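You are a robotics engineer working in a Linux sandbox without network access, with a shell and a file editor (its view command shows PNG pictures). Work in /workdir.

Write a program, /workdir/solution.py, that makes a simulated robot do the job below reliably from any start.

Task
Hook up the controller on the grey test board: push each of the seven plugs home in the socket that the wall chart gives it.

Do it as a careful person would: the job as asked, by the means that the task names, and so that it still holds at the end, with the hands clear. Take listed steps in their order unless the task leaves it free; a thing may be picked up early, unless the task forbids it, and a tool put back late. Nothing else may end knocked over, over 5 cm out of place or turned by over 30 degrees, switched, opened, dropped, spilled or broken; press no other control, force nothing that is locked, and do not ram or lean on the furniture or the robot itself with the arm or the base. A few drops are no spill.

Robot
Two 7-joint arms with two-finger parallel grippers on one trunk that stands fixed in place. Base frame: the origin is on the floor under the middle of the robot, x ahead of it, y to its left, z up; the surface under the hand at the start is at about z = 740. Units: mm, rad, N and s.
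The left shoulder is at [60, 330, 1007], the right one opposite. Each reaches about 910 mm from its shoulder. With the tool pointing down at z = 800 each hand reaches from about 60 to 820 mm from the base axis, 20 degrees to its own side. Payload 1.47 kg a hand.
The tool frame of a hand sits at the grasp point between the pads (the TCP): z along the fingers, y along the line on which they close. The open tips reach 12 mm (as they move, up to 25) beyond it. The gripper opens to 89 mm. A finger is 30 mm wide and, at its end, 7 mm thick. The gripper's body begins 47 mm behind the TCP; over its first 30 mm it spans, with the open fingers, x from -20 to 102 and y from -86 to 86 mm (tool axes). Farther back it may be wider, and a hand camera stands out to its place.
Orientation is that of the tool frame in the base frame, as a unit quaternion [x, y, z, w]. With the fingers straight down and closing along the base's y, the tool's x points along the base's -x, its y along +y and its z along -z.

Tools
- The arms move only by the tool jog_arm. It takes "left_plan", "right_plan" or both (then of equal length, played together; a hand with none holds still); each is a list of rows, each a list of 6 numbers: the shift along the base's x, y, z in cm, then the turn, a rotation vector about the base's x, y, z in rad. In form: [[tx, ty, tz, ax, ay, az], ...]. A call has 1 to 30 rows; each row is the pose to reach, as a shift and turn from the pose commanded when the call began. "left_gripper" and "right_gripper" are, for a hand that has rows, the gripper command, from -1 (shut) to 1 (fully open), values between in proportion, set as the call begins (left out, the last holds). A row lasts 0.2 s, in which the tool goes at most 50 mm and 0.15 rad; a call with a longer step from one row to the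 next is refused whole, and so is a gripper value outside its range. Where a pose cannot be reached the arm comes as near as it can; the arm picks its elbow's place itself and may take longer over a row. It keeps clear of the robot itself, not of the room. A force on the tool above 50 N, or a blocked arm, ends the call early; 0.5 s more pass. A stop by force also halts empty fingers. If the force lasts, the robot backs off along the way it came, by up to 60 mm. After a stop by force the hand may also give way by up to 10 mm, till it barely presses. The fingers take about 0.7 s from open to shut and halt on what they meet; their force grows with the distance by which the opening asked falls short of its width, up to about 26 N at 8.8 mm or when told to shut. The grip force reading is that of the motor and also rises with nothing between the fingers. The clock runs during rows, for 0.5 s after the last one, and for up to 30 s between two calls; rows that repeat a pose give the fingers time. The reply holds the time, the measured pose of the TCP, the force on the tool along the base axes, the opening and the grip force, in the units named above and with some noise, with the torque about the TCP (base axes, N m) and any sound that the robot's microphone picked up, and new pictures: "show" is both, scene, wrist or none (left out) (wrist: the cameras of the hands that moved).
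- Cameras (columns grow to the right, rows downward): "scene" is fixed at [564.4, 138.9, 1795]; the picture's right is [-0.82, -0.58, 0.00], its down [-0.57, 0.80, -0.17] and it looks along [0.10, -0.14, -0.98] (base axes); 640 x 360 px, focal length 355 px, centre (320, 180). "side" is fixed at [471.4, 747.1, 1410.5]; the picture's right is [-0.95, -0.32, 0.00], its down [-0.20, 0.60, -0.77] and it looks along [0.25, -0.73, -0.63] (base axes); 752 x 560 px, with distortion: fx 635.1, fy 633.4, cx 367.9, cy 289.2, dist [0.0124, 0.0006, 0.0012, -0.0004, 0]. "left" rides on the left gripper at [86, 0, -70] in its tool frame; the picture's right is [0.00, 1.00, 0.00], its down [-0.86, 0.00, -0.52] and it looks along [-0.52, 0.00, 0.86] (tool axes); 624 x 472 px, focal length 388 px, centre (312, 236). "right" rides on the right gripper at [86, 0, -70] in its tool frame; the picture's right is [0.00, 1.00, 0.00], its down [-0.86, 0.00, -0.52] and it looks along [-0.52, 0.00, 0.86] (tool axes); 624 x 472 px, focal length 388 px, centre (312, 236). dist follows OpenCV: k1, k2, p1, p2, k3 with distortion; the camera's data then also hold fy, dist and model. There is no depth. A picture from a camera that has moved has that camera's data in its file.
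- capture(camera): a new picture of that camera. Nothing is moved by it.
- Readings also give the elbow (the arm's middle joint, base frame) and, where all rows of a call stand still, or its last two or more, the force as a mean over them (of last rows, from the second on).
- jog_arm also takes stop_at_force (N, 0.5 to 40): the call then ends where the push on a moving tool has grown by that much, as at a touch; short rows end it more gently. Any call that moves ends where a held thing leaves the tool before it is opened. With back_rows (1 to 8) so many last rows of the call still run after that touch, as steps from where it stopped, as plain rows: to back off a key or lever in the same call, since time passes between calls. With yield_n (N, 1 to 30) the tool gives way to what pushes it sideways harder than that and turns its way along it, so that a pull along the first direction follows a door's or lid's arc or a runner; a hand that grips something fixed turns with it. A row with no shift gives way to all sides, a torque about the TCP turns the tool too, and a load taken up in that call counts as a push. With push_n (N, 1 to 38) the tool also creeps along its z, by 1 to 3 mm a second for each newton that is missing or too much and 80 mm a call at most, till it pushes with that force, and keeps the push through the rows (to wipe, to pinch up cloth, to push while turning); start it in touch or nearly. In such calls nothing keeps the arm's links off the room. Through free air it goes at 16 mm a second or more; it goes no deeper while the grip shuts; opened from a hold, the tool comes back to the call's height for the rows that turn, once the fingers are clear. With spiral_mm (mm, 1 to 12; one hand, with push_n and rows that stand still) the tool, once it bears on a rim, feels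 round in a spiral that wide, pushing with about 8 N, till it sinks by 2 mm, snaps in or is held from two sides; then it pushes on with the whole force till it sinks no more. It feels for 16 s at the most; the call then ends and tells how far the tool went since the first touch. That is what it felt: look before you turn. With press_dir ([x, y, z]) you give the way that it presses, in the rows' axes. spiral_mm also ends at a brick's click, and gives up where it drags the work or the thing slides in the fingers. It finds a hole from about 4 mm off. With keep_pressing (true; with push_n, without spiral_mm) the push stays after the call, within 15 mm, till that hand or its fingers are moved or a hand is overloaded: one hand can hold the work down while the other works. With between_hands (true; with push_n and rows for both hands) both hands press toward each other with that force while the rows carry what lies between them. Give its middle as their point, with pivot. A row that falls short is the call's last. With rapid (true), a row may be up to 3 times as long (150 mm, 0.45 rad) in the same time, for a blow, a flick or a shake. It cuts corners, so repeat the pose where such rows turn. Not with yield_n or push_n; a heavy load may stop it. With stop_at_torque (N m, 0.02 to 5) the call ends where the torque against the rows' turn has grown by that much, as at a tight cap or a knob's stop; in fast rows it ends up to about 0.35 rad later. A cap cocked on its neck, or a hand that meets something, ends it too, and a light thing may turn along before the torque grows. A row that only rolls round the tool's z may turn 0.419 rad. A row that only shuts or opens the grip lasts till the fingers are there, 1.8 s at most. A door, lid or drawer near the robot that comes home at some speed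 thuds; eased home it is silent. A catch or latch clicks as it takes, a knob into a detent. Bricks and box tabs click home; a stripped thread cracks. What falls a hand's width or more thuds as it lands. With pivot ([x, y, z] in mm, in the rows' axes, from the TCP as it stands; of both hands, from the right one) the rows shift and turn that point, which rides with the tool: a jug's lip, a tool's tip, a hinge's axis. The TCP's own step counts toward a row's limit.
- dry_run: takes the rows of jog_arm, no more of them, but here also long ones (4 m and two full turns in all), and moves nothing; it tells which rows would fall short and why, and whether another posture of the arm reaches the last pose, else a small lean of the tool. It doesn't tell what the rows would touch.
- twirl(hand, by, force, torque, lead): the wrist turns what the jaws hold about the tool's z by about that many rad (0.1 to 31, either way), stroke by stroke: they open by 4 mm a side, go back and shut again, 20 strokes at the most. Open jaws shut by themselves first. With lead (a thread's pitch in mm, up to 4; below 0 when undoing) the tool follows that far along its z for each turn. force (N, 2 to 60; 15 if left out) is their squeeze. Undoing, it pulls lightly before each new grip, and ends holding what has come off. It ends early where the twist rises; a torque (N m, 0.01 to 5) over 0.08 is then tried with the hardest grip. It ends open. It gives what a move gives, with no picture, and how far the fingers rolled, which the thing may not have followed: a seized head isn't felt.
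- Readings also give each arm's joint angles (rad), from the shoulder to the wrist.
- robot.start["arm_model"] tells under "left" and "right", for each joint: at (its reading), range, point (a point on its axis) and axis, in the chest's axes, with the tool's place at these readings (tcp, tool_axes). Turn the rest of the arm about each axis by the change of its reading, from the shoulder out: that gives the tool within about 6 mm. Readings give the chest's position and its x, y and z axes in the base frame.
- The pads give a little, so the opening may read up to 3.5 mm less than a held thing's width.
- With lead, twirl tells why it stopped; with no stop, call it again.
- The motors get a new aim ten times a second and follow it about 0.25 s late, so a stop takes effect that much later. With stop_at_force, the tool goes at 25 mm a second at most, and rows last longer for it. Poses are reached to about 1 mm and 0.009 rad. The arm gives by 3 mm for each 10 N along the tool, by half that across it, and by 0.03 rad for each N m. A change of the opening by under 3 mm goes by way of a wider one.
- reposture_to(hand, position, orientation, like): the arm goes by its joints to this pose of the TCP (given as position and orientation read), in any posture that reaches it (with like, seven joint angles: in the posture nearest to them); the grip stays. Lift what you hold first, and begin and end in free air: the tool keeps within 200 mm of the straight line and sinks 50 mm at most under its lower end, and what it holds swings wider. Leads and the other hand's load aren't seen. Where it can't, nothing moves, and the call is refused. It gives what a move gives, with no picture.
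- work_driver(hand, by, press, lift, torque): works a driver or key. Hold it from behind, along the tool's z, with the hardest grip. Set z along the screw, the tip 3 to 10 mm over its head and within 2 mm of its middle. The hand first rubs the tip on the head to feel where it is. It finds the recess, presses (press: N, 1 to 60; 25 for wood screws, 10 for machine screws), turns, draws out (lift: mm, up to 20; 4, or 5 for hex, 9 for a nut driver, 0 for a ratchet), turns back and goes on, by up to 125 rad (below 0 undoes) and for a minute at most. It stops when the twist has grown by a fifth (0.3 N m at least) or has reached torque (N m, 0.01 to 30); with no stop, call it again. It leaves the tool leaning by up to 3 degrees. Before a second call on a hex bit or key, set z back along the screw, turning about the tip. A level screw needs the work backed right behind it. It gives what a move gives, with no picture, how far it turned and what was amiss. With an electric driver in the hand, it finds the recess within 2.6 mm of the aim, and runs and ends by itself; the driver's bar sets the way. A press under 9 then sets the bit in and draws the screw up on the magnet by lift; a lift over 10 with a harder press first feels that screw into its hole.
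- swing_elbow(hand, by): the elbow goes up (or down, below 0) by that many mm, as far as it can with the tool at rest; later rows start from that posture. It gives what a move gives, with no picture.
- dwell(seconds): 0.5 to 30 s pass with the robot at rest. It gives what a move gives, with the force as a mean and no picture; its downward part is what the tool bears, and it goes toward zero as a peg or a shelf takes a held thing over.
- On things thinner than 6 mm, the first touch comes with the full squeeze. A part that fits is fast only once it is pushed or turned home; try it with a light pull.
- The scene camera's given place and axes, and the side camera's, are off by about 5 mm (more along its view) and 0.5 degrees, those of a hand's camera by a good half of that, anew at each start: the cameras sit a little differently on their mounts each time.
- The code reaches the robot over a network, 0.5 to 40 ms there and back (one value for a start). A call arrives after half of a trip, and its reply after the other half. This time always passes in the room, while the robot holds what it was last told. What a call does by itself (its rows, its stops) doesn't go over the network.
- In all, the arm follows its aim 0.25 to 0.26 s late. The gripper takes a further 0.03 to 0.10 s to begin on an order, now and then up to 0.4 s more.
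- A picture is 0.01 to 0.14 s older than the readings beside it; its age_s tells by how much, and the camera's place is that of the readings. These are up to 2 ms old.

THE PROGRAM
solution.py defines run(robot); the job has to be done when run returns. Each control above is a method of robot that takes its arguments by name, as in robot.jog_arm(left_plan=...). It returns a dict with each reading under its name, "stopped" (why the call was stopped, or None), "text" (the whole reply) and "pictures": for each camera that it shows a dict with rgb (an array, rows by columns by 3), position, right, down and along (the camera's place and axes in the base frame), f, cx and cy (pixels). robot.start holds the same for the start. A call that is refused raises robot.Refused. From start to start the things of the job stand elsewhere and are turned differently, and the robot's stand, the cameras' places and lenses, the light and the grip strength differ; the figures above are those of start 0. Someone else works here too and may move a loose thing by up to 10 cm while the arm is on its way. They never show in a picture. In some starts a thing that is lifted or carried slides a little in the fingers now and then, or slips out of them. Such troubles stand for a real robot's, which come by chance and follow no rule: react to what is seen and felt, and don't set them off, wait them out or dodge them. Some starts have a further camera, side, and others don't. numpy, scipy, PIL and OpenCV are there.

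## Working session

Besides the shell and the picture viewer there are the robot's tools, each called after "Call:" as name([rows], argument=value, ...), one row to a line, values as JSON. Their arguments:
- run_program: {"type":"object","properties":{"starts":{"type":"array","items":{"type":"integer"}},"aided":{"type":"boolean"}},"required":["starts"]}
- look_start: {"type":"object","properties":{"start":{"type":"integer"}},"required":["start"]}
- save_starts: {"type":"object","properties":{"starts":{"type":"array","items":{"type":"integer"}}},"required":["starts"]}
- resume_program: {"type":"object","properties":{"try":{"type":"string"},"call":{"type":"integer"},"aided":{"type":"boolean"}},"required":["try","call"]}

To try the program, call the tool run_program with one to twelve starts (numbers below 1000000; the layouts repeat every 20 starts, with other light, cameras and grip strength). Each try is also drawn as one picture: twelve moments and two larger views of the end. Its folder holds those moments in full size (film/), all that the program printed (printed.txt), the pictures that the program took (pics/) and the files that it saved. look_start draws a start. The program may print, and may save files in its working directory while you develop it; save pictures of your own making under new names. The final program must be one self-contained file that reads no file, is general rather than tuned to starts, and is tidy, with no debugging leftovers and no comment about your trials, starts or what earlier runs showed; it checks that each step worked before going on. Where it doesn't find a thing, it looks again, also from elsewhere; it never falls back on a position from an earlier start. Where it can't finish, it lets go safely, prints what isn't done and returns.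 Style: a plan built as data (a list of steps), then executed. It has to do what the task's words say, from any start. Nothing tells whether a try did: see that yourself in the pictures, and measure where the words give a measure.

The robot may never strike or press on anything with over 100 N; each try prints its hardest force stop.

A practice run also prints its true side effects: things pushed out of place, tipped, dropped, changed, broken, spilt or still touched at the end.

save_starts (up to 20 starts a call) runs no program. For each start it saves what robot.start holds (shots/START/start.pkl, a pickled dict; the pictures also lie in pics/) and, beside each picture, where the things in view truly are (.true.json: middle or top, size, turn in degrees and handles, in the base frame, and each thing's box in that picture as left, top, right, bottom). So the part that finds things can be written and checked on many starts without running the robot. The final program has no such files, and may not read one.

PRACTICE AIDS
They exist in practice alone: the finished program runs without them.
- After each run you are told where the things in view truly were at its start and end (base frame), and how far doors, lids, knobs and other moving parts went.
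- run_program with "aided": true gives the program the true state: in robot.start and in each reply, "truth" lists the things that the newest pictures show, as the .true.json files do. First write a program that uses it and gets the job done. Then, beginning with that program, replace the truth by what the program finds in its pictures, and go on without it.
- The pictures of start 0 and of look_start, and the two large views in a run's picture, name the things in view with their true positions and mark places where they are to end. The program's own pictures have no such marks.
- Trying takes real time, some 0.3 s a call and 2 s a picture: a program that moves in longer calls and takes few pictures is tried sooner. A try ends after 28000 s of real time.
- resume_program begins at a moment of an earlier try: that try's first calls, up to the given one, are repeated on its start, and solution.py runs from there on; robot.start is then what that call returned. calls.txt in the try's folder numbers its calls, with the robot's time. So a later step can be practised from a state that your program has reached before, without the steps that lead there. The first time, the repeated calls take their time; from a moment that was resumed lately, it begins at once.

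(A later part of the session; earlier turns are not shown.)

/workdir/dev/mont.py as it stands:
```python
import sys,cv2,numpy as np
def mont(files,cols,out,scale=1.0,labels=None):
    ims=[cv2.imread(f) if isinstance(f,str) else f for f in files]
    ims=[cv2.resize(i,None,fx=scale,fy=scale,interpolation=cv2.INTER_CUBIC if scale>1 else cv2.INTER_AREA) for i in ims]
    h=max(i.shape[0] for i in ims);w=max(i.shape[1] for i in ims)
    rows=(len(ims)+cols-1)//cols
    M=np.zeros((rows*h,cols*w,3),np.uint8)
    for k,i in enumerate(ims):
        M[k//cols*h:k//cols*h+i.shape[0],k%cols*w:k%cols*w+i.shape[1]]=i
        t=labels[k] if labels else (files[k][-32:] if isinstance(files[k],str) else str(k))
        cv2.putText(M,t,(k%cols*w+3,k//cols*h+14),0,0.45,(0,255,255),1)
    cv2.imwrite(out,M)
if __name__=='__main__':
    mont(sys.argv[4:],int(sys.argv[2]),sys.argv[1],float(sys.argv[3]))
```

View /workdir/dev/m1.png

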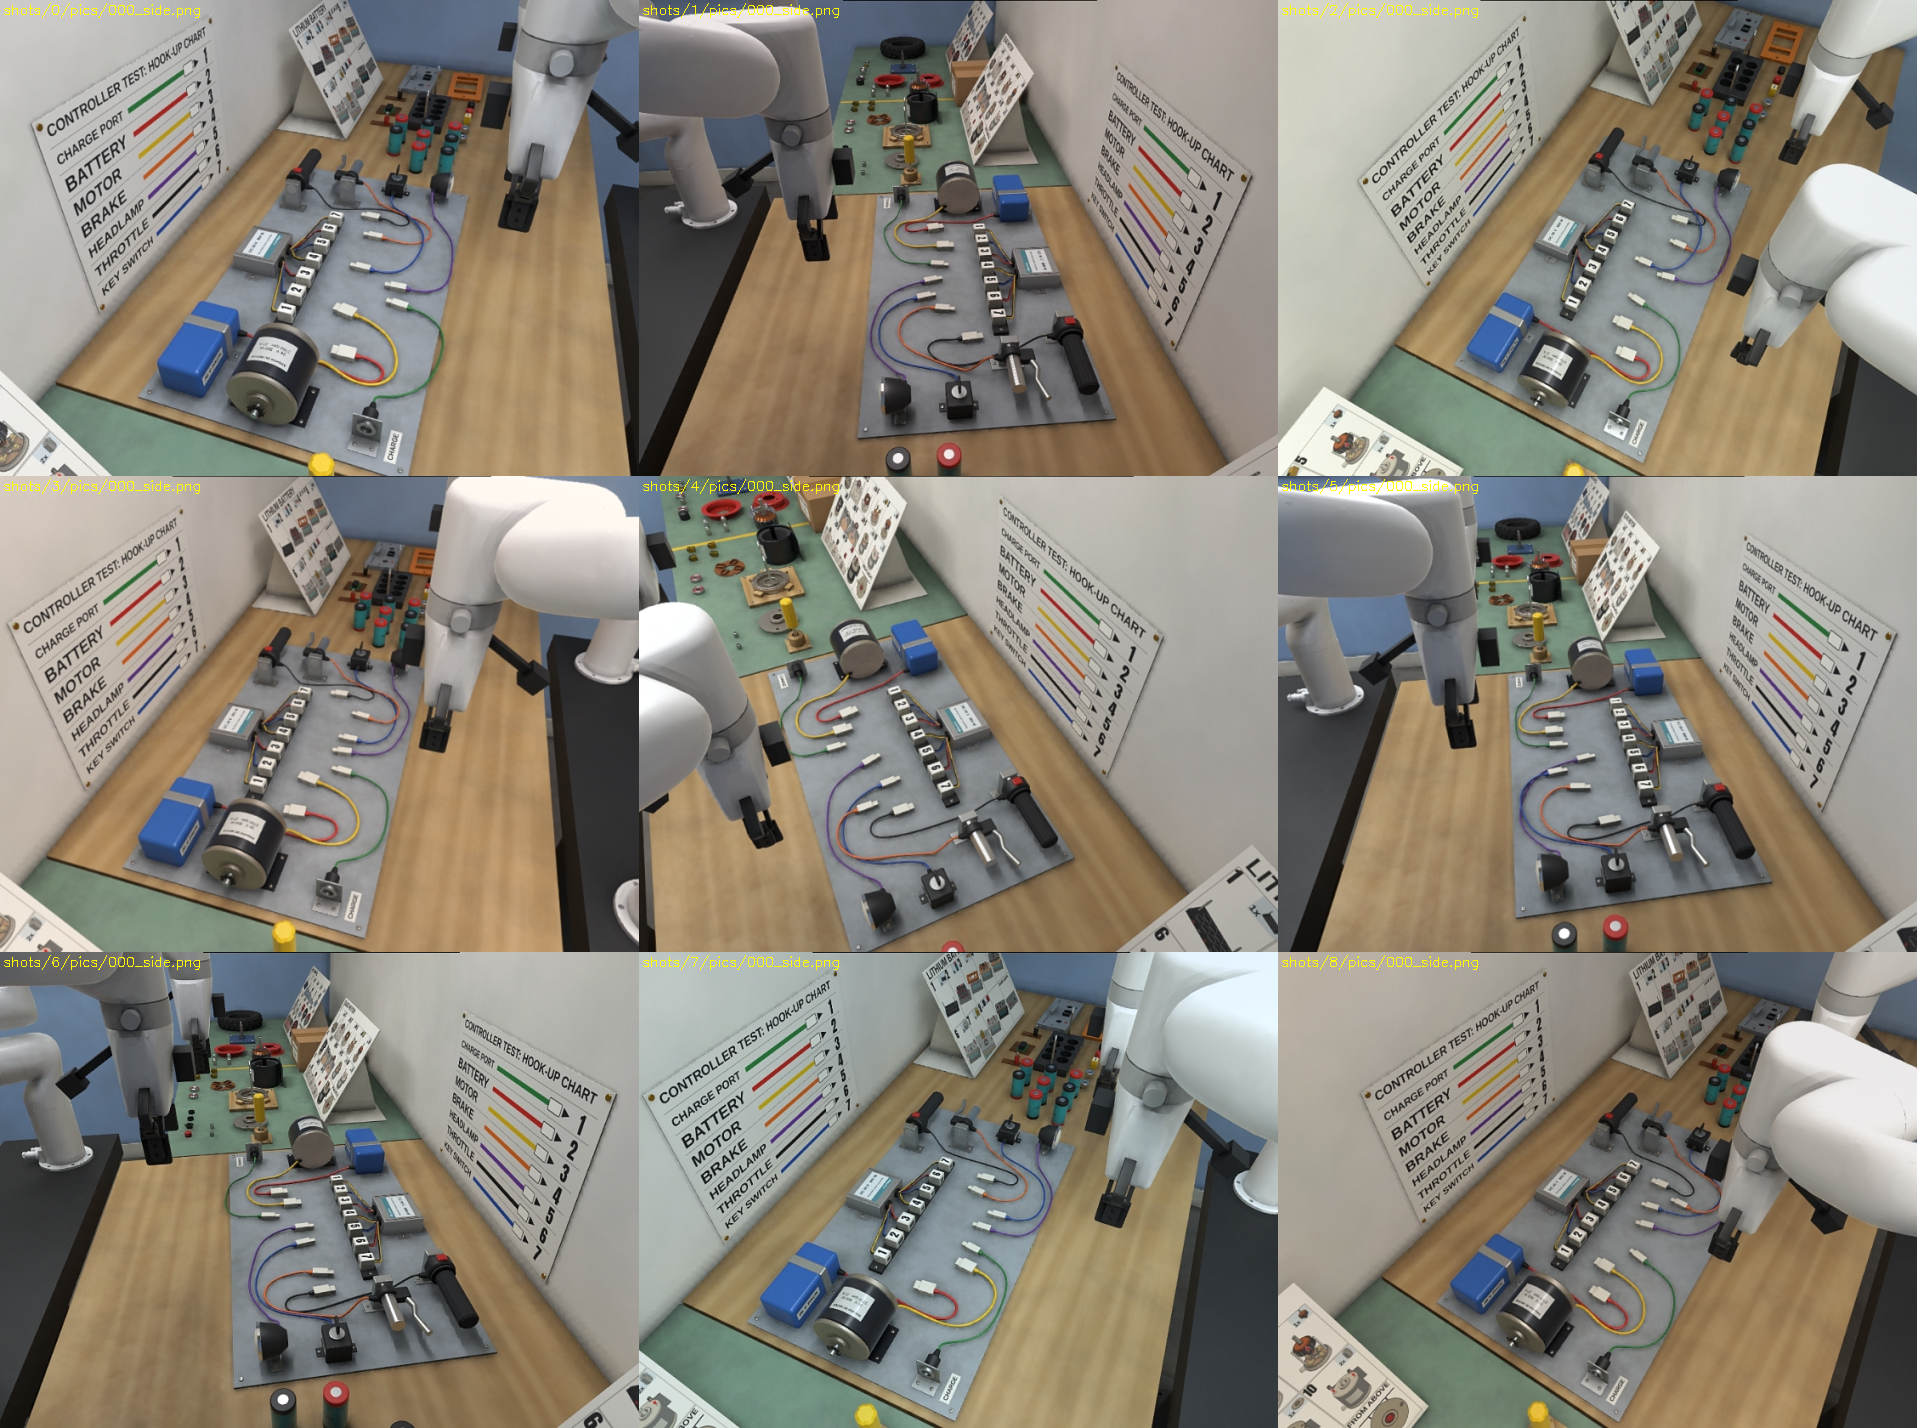

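View /workdir/dev/m2.png

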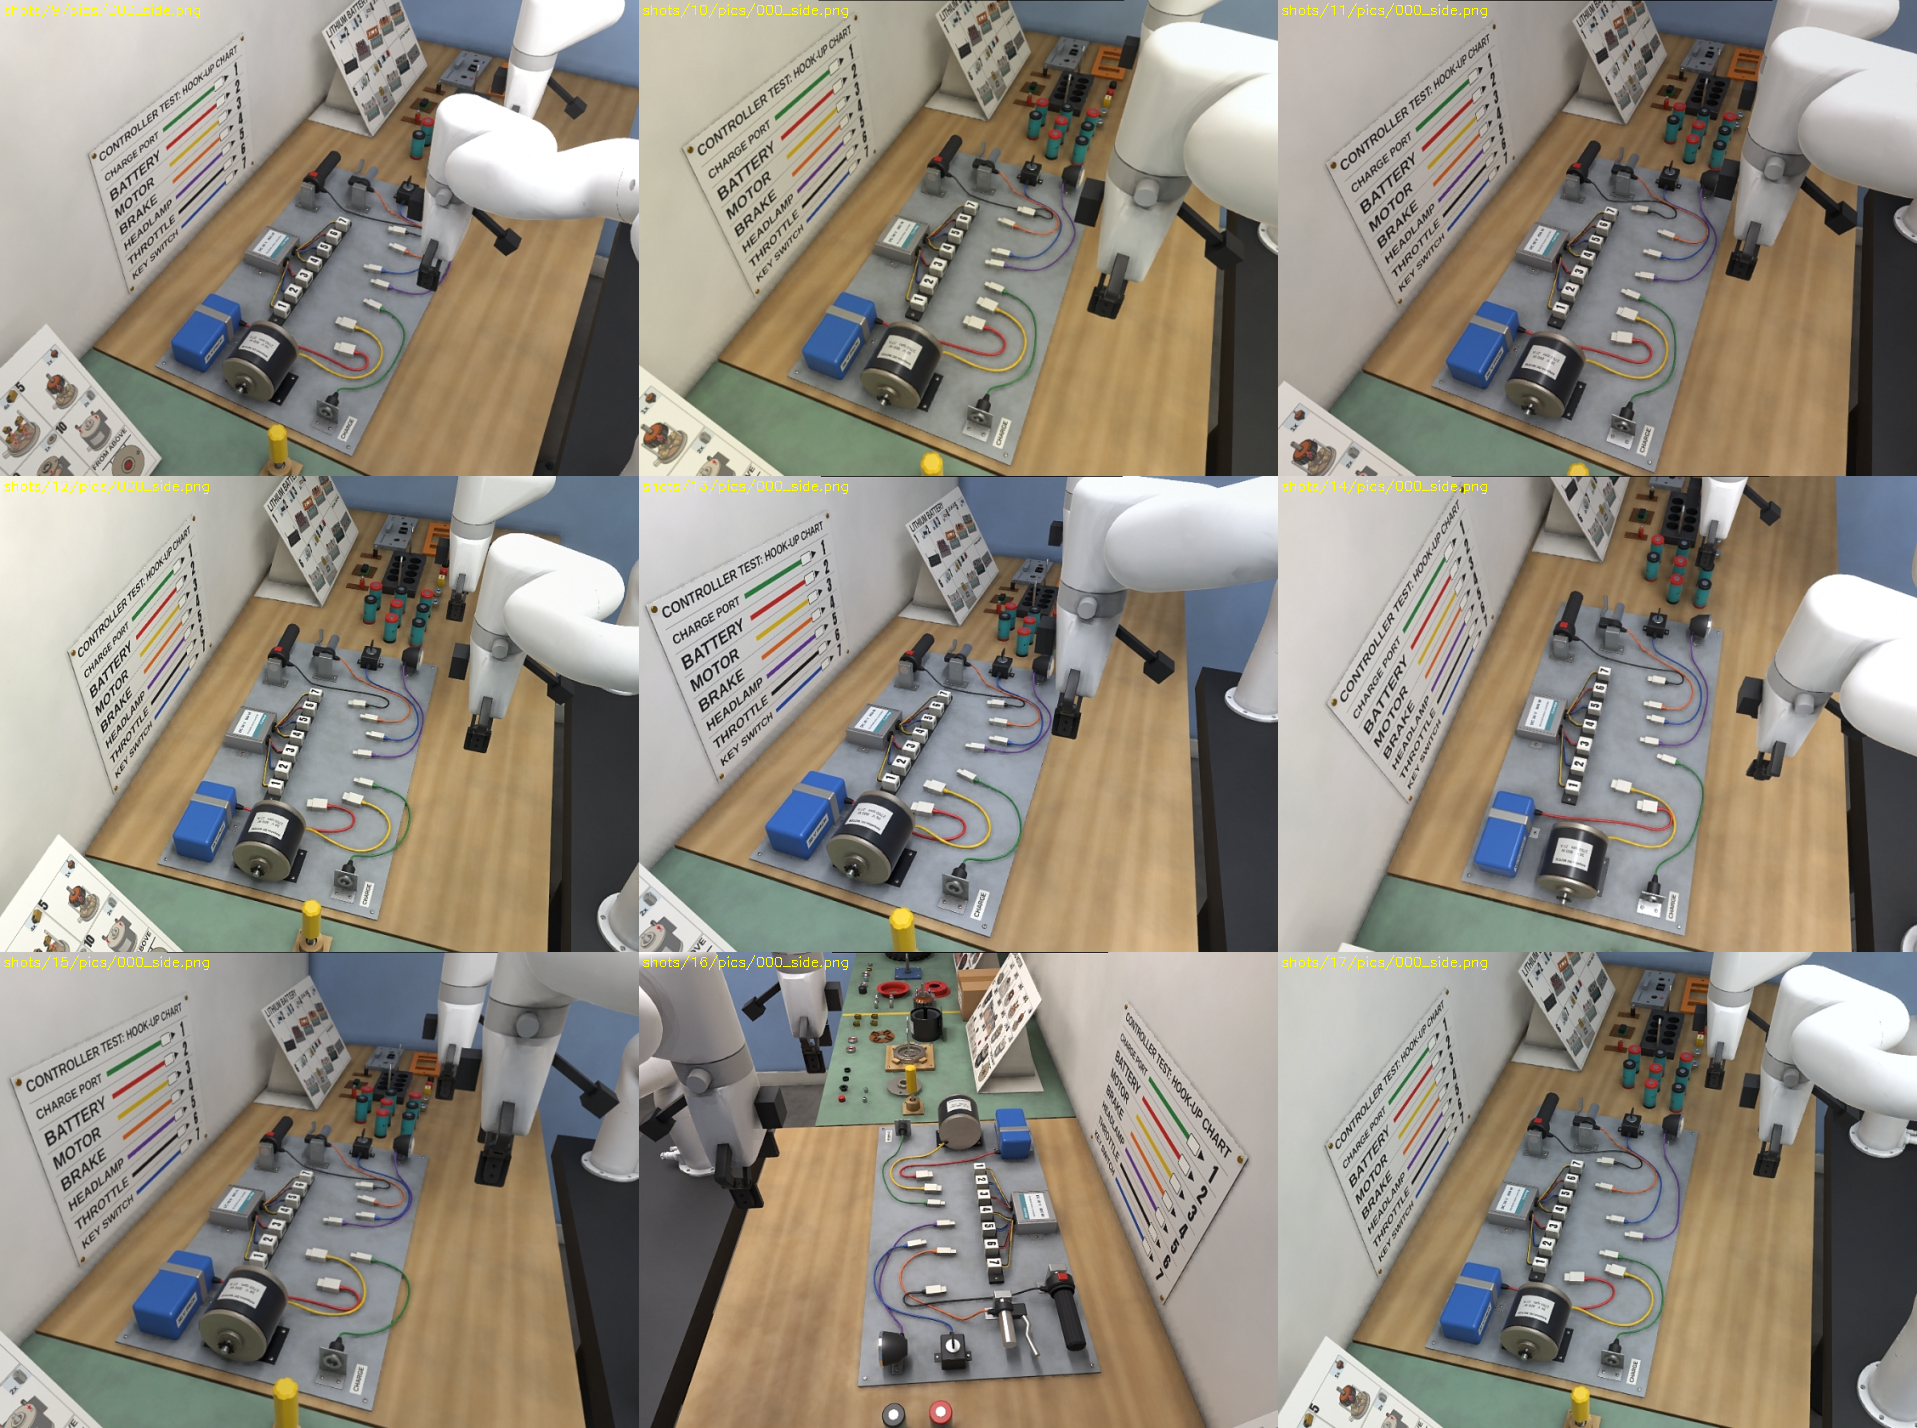

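View /workdir/dev/m3.png

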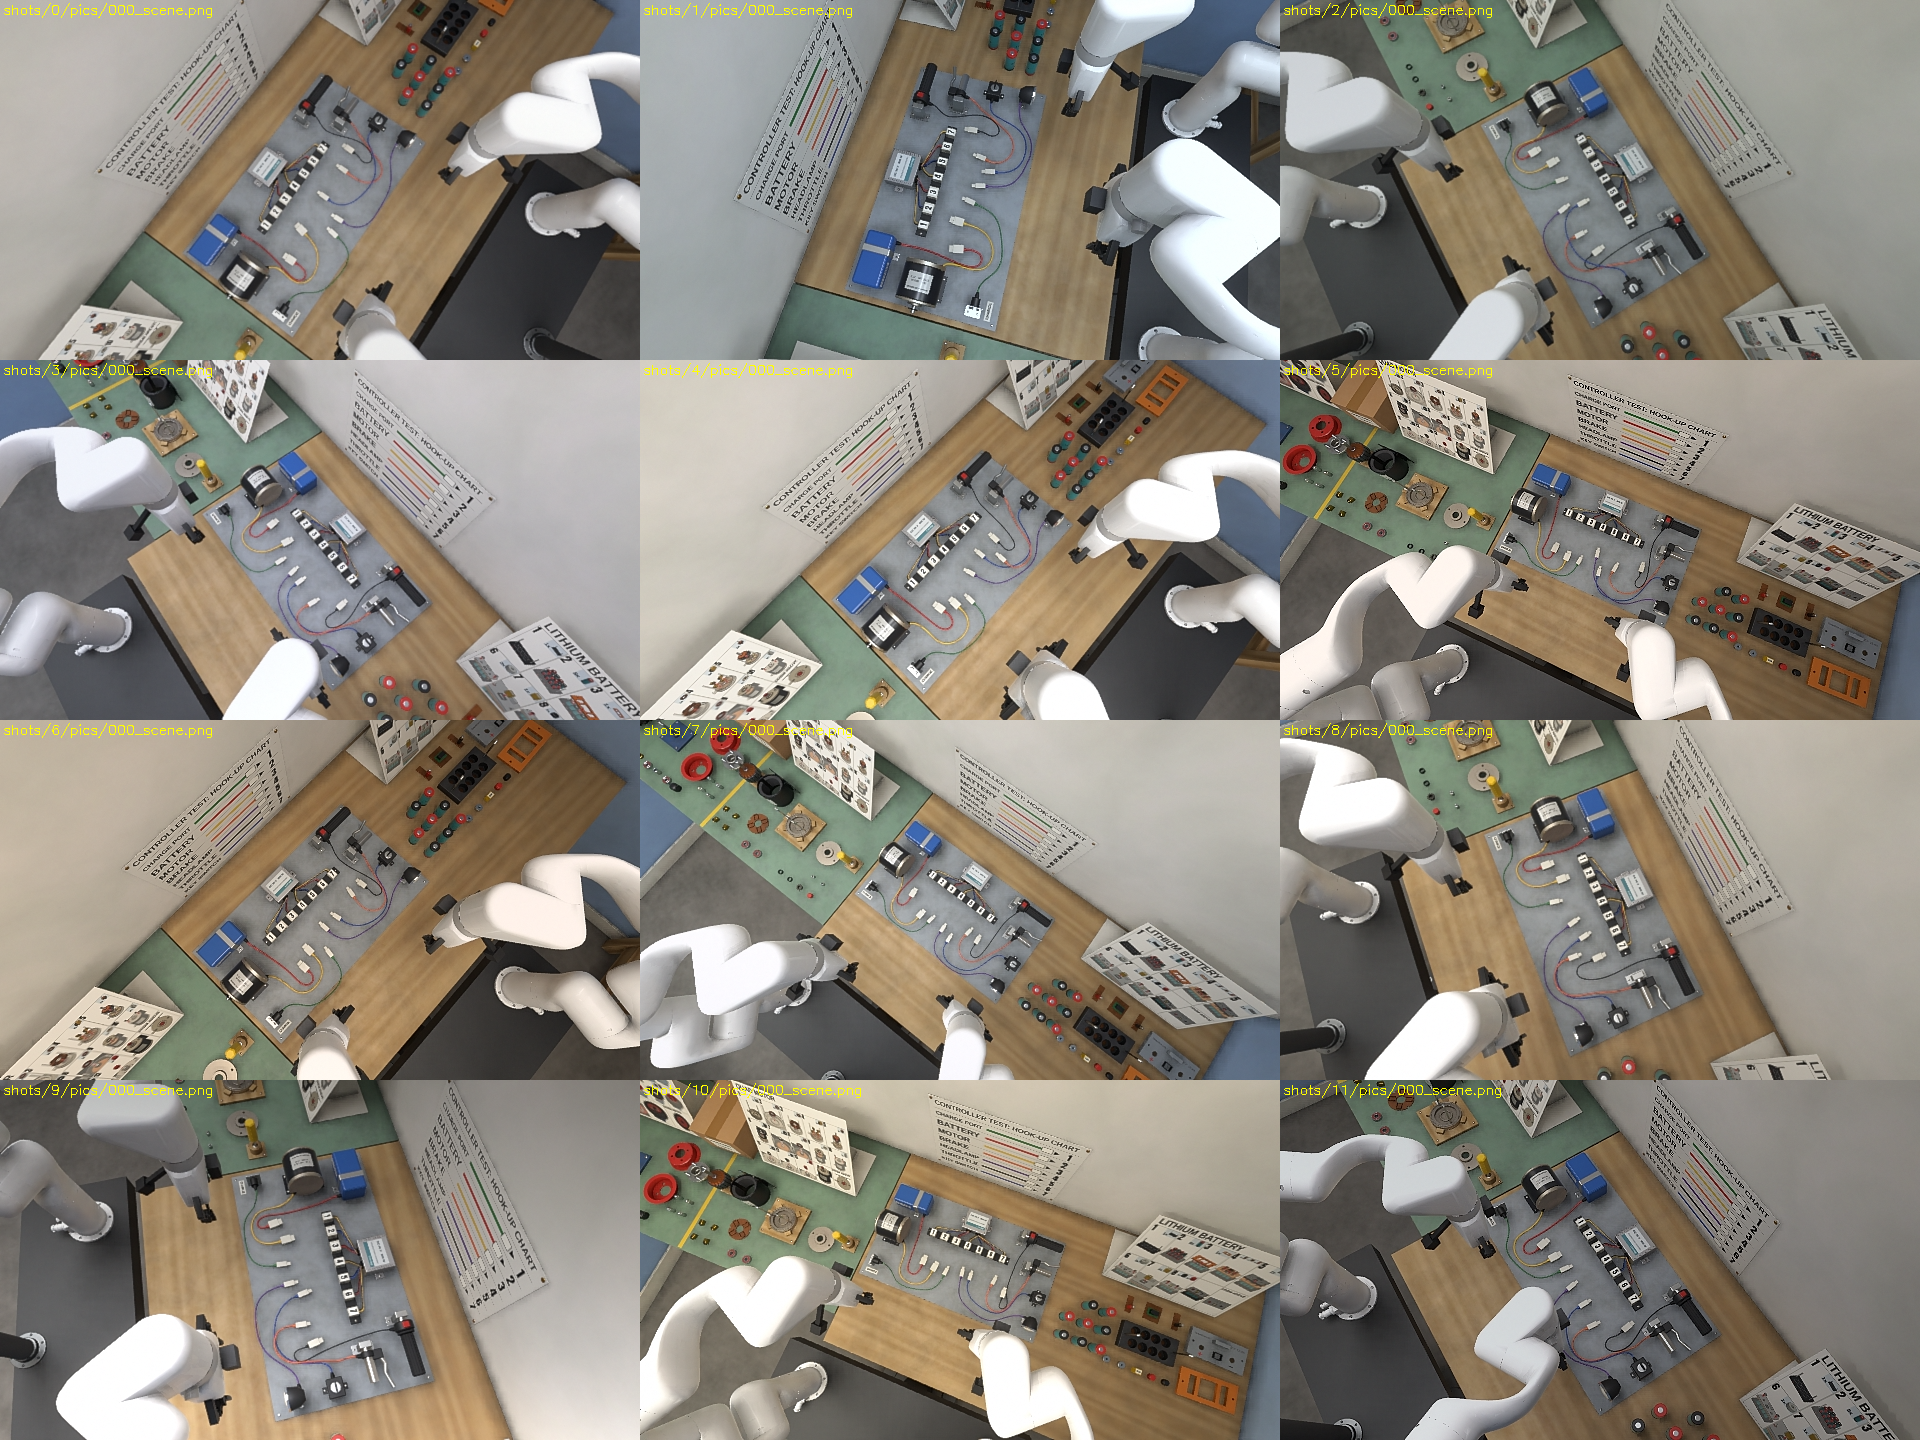

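```bash
cd /workdir; cat > dev/base.py <<'E'
import numpy as np, pickle, cv2
from scipy.spatial.transform import Rotation as Rot
DOWN=Rot.from_quat([0,1,0,0])
def ori(yaw=0,pitch=0,roll=0):
    return Rot.from_euler('z',yaw,degrees=True)*Rot.from_euler('y',-pitch,degrees=True)*Rot.from_euler('x',roll,degrees=True)*DOWN
class Bot:
    def __init__(s,robot):
        s.r=robot; s.last=robot.start; s.n=0
    def pos(s,h): return np.array(s.last[h+'_position'],float)
    def rot(s,h): return Rot.from_quat(s.last[h+'_orientation'])
    def rows(s,h,p,R=None,step=40,minrows=1):
        d=np.array(p,float)-s.pos(h); w=np.zeros(3) if R is None else (R*s.rot(h).inv()).as_rotvec()
        n=int(max(minrows,np.ceil(np.linalg.norm(d)/step),np.ceil(np.linalg.norm(w)/0.13)))
        return [list(d/10*(k+1)/n)+list(w*(k+1)/n) for k in range(n)]
    def jog(s,h,rows,grip=None,**kw):
        a={h+'_plan':[[float(x) for x in r] for r in rows]}
        if grip is not None: a[h+'_gripper']=grip
        s.last=s.r.jog_arm(**a,**kw); return s.last
    def go(s,h,p,R=None,grip=None,step=40,minrows=1,**kw):
        r=s.jog(h,s.rows(h,p,R,step,minrows),grip,**kw)
        print(h,'go',np.round(p,1),'->',r[h+'_position'],r[h+'_wrist_force'],'gap',r[h+'_finger_gap'],r['stopped']); return r
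    def snap(s,cam,name=''):
        r=s.r.capture(camera=cam)
        s.n+=1
        pickle.dump(r,open(f'c{s.n:03d}_{cam}{name}.pkl','wb'))
        return r
E
cat dev/base.py > solution.py; cat >> solution.py <<'E'
def run(robot):
    b=Bot(robot)
    print(robot.start.keys())
    print(robot.start.get('truth'))
    b.go('left',[600,150,950],ori(),grip=1); r=b.snap('left'); print(r['text']); print(r.keys())
    b.go('left',[680,130,850],ori()); b.snap('left')
    b.go('left',[680,130,800],ori()); b.snap('left')
    b.go('left',[720,100,830],ori()); b.snap('left')
    b.go('left',[660,100,820],ori(0,20)); b.snap('left')
    b.go('left',[640,130,790],ori(0,0)); b.snap('left')
    b.go('left',[650,130,900],ori(0,0),grip=-0.3); b.snap('left'); b.snap('side')
    b.go('left',[650,130,900],ori(0,0),grip=-1,minrows=5); b.snap('left'); b.snap('side')
    b.go('left',[650,50,950],ori(0,45),grip=1); b.snap('left'); b.snap('side')
    b.go('left',[500,250,1000],ori(0,0),grip=1)
    b.go('right',[600,-100,950],ori(),grip=1); b.snap('right')
    b.go('right',[680,-60,850],ori()); b.snap('right')
    b.go('right',[680,-60,800],ori()); b.snap('right')
    for y in [0,30,60,90,120]:
      for pitch in [0,10]:
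        rows=b.rows('right',[690,y,757],ori(0,pitch))
        print(y,pitch,robot.dry_run(right_plan=[[float(x) for x in r] for r in rows])['text'])
    b.go('right',[500,-200,1000],ori())
E
```

```text
(no output)
```

Call:
run_program(starts=[0], aided=true)

```text
start 0: the program ran to its end; ended at 25 s after 39 calls; force stops 0; side effects: none; picture: runs/002_start0/film.png
truly, at the start (base frame, mm): red lead middle [625.0, 239.0, 749.0]; red lead plug middle [601.0, 217.0, 751.0], turned -88.0 degrees; yellow lead middle [562.0, 212.0, 751.0]; yellow lead plug middle [625.0, 130.0, 751.0], turned -101.0 degrees; green lead middle [486.0, 192.0, 749.0]; green lead plug middle [546.0, 85.0, 750.0], turned -97.0 degrees; purple lead middle [497.0, -91.0, 750.0]; purple lead plug middle [558.0, 43.0, 750.0], turned -88.0 degrees; blue lead middle [566.0, -103.0, 749.0]; blue lead plug middle [630.0, 13.0, 750.0], turned -90.0 degrees; orange lead middle [587.0, -155.0, 752.0]; orange lead plug middle [631.0, -86.0, 750.0], turned -90.0 degrees; black lead middle [662.0, -166.0, 751.0]; black lead plug middle [652.0, -148.0, 750.0], turned -91.0 degrees; lithium cell middle [533.0, -377.0, 775.0], turned -90.0 degrees; lithium cell middle [599.0, -377.0, 775.0], turned -90.0 degrees
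truly, at the end (base frame, mm): red lead middle [625.0, 239.0, 749.0]; red lead plug middle [601.0, 217.0, 751.0], turned -88.0 degrees; yellow lead middle [562.0, 212.0, 751.0]; yellow lead plug middle [625.0, 130.0, 751.0], turned -101.0 degrees; green lead middle [486.0, 192.0, 749.0]; green lead plug middle [546.0, 85.0, 750.0], turned -97.0 degrees; purple lead middle [497.0, -91.0, 750.0]; purple lead plug middle [558.0, 43.0, 750.0], turned -88.0 degrees; blue lead middle [566.0, -103.0, 749.0]; blue lead plug middle [630.0, 13.0, 750.0], turned -90.0 degrees; orange lead middle [587.0, -155.0, 752.0]; orange lead plug middle [631.0, -86.0, 750.0], turned -90.0 degrees; black lead middle [662.0, -166.0, 751.0]; black lead plug middle [652.0, -148.0, 750.0], turned -91.0 degrees; yellow nut driver middle [558.0, 463.0, 809.0], turned -90.0 degrees; lithium cell middle [533.0, -377.0, 775.0], turned -90.0 degrees
, 'size': [32.0, 32.0, 70.0], 'yaw': -90.0, 'tilt': 180, 'foot_top_z': [740.0, 810.0]}, {'name': 'lithium cell', 'centre': [599.0, -377.0, 775.0], 'size': [32.0, 32.0, 70.0], 'yaw': -90.0, 'tilt': 0, 'foot_top_z': [740.0, 810.0]}]
left go [600 150 950] -> [598.7, 150.7, 949.3] [-0.1, 0.0, 0.4] gap 88.8 None
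taken
dict_keys(['stopped', 'text', 'taken', 'truth', 'pictures'])
left go [680 130 850] -> [680.3, 129.3, 850.5] [-1.1, 0.1, -0.5] gap 88.8 None
left go [680 130 800] -> [680.5, 129.4, 800.5] [0.3, -0.3, -0.1] gap 88.8 None
left go [720 100 830] -> [720.3, 99.0, 829.1] [-0.6, 0.3, 0.4] gap 88.8 None
left go [660 100 820] -> [660.1, 100.9, 820.3] [-0.4, 0.1, 0.7] gap 88.8 None
left go [640 130 790] -> [639.6, 130.6, 789.6] [-1.3, 0.5, 0.1] gap 88.8 None
left go [650 130 900] -> [650.9, 129.9, 901.3] [0.3, -0.5, -0.2] gap 31.2 None
left go [650 130 900] -> [649.7, 130.1, 899.7] [-0.6, 0.3, -0.1] gap 0.0 None
left go [650  50 950] -> [649.7, 50.8, 949.2] [-0.9, 0.1, -0.5] gap 88.9 None
left go [ 500  250 1000] -> [498.9, 249.3, 1000.3] [0.6, -0.5, 0.4] gap 88.9 None
right go [ 600 -100  950] -> [601.0, -98.9, 949.6] [0.0, -0.5, 0.1] gap 88.7 None
right go [680 -60 850] -> [679.2, -61.7, 848.6] [-0.3, -0.2, 0.5] gap 88.7 None
right go [680 -60 800] -> [679.7, -60.0, 800.5] [-0.6, 0.3, 0.6] gap 88.7 None
0 0 every row is in reach
0 10 every row is in reach
30 0 every row is in reach
30 10 every row is in reach
60 0 right hand would fall short: row 4 (row 4: the arm is stretched; short by 28.0 mm and 0.0 rad; no clear posture reaches the last pose from here; it does with the tool turned by [0.367, -0.367, 0.0] rad about the base axes)
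60 10 every row is in reach
90 0 right hand would fall short: row 3, 4 (row 3: the arm is stretched; short by 20.0 mm and 0.0 rad; no clear posture reaches the last pose from here; it does with the tool turned by [0.367, -0.367, 0.0] rad about the base axes)
90 10 every row is in reach
120 0 right hand would fall short: row 3, 4, 5 (row 3: the arm is stretched; short by 12.0 mm and 0.0 rad; no clear posture reaches the last pose from here; it does with the tool turned by [0.367, -0.367, 0.0] rad about the base axes)
120 10 right hand would fall short: row 5 (row 5: the arm is stretched; short by 33.0 mm and 0.035 rad; no clear posture reaches the last pose from here; it does with the tool turned by [0.367, -0.367, 0.07] rad about the base axes)
right go [ 500 -200 1000] -> [500.9, -200.2, 1002.0] [0.0, 0.3, -0.2] gap 88.7 None
```

```bash
cd /workdir; ls runs/002_start0 runs/002_start0/pics; cat runs/002_start0/calls.txt | head -20; cd runs/002_start0/pics; python3 /workdir/dev/mont.py /workdir/dev/m1.png 3 1 $(ls *left.png | sed -n 2,10p)
```

```text
runs/002_start0:
c001_left.pkl
c002_left.pkl
c003_left.pkl
c004_left.pkl
c005_left.pkl
c006_left.pkl
c007_left.pkl
c008_side.pkl
c009_left.pkl
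c010_side.pkl
c011_left.pkl
c012_side.pkl
c013_right.pkl
c014_right.pkl
c015_right.pkl
calls.txt
film
film.png
pics
printed.txt
solution.py

runs/002_start0/pics:
000_left.json
000_left.png
000_right.json
000_right.png
000_scene.json
000_scene.png
000_side.json
000_side.png
002_left.json
002_left.png
004_left.json
004_left.png
007_left.json
007_left.png
009_left.json
009_left.png
011_left.json
011_left.png
013_left.json
013_left.png
016_left.json
016_left.png
017_side.json
017_side.png
019_left.json
019_left.png
020_side.json
020_side.png
022_left.json
022_left.png
023_side.json
023_side.png
027_right.json
027_right.png
029_right.json
029_right.png
031_right.json
031_right.png
1 2.5 s jog_arm
2 2.6 s capture
3 4.1 s jog_arm
4 4.1 s capture
5 5.2 s jog_arm
6 5.2 s capture
7 7.0 s jog_arm
8 7.0 s capture
9 8.3 s jog_arm
10 8.3 s capture
11 9.6 s jog_arm
12 9.7 s capture
13 10.8 s jog_arm
14 10.9 s capture
15 10.9 s capture
16 12.7 s jog_arm
17 12.7 s capture
18 12.8 s capture
19 14.8 s jog_arm
20 14.9 s capture
```

View /workdir/dev/m1.png

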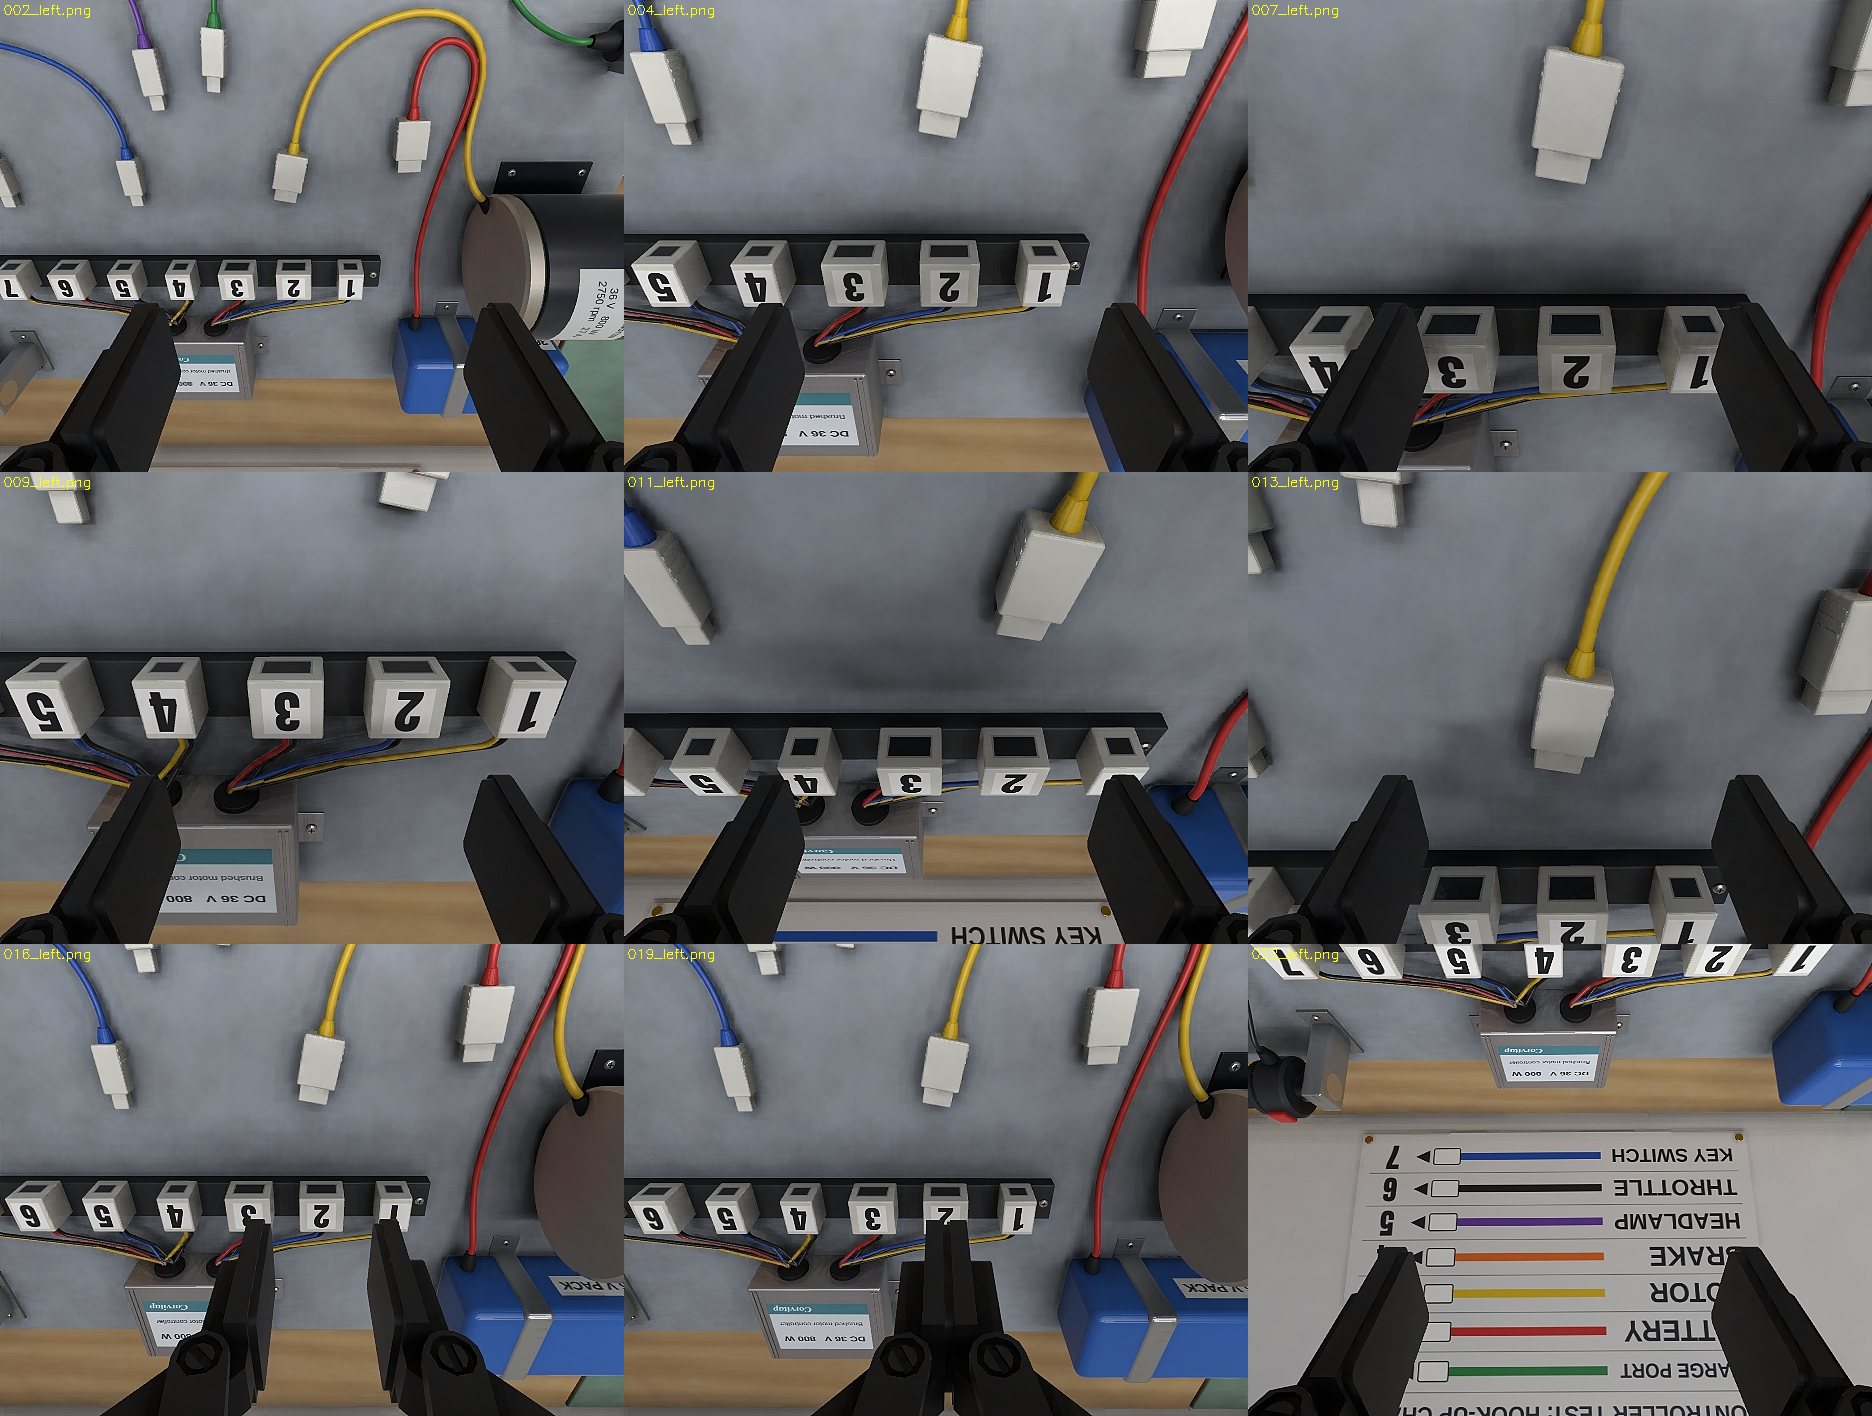

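```bash
cd /workdir/runs/002_start0/pics; python3 - <<'E'
import cv2,sys
sys.path.insert(0,'/workdir/dev')
from mont import mont
a=cv2.imread('011_left.png')[230:340,150:550]
b=cv2.imread('009_left.png')[170:280,110:510]
c=cv2.imread('031_right.png')[280:400,110:510]
mont([a,b,c],1,'/workdir/dev/m1.png',3)
mont(['017_side.png','020_side.png'],2,'/workdir/dev/m2.png',1)
E
```

```text
(no output)
```

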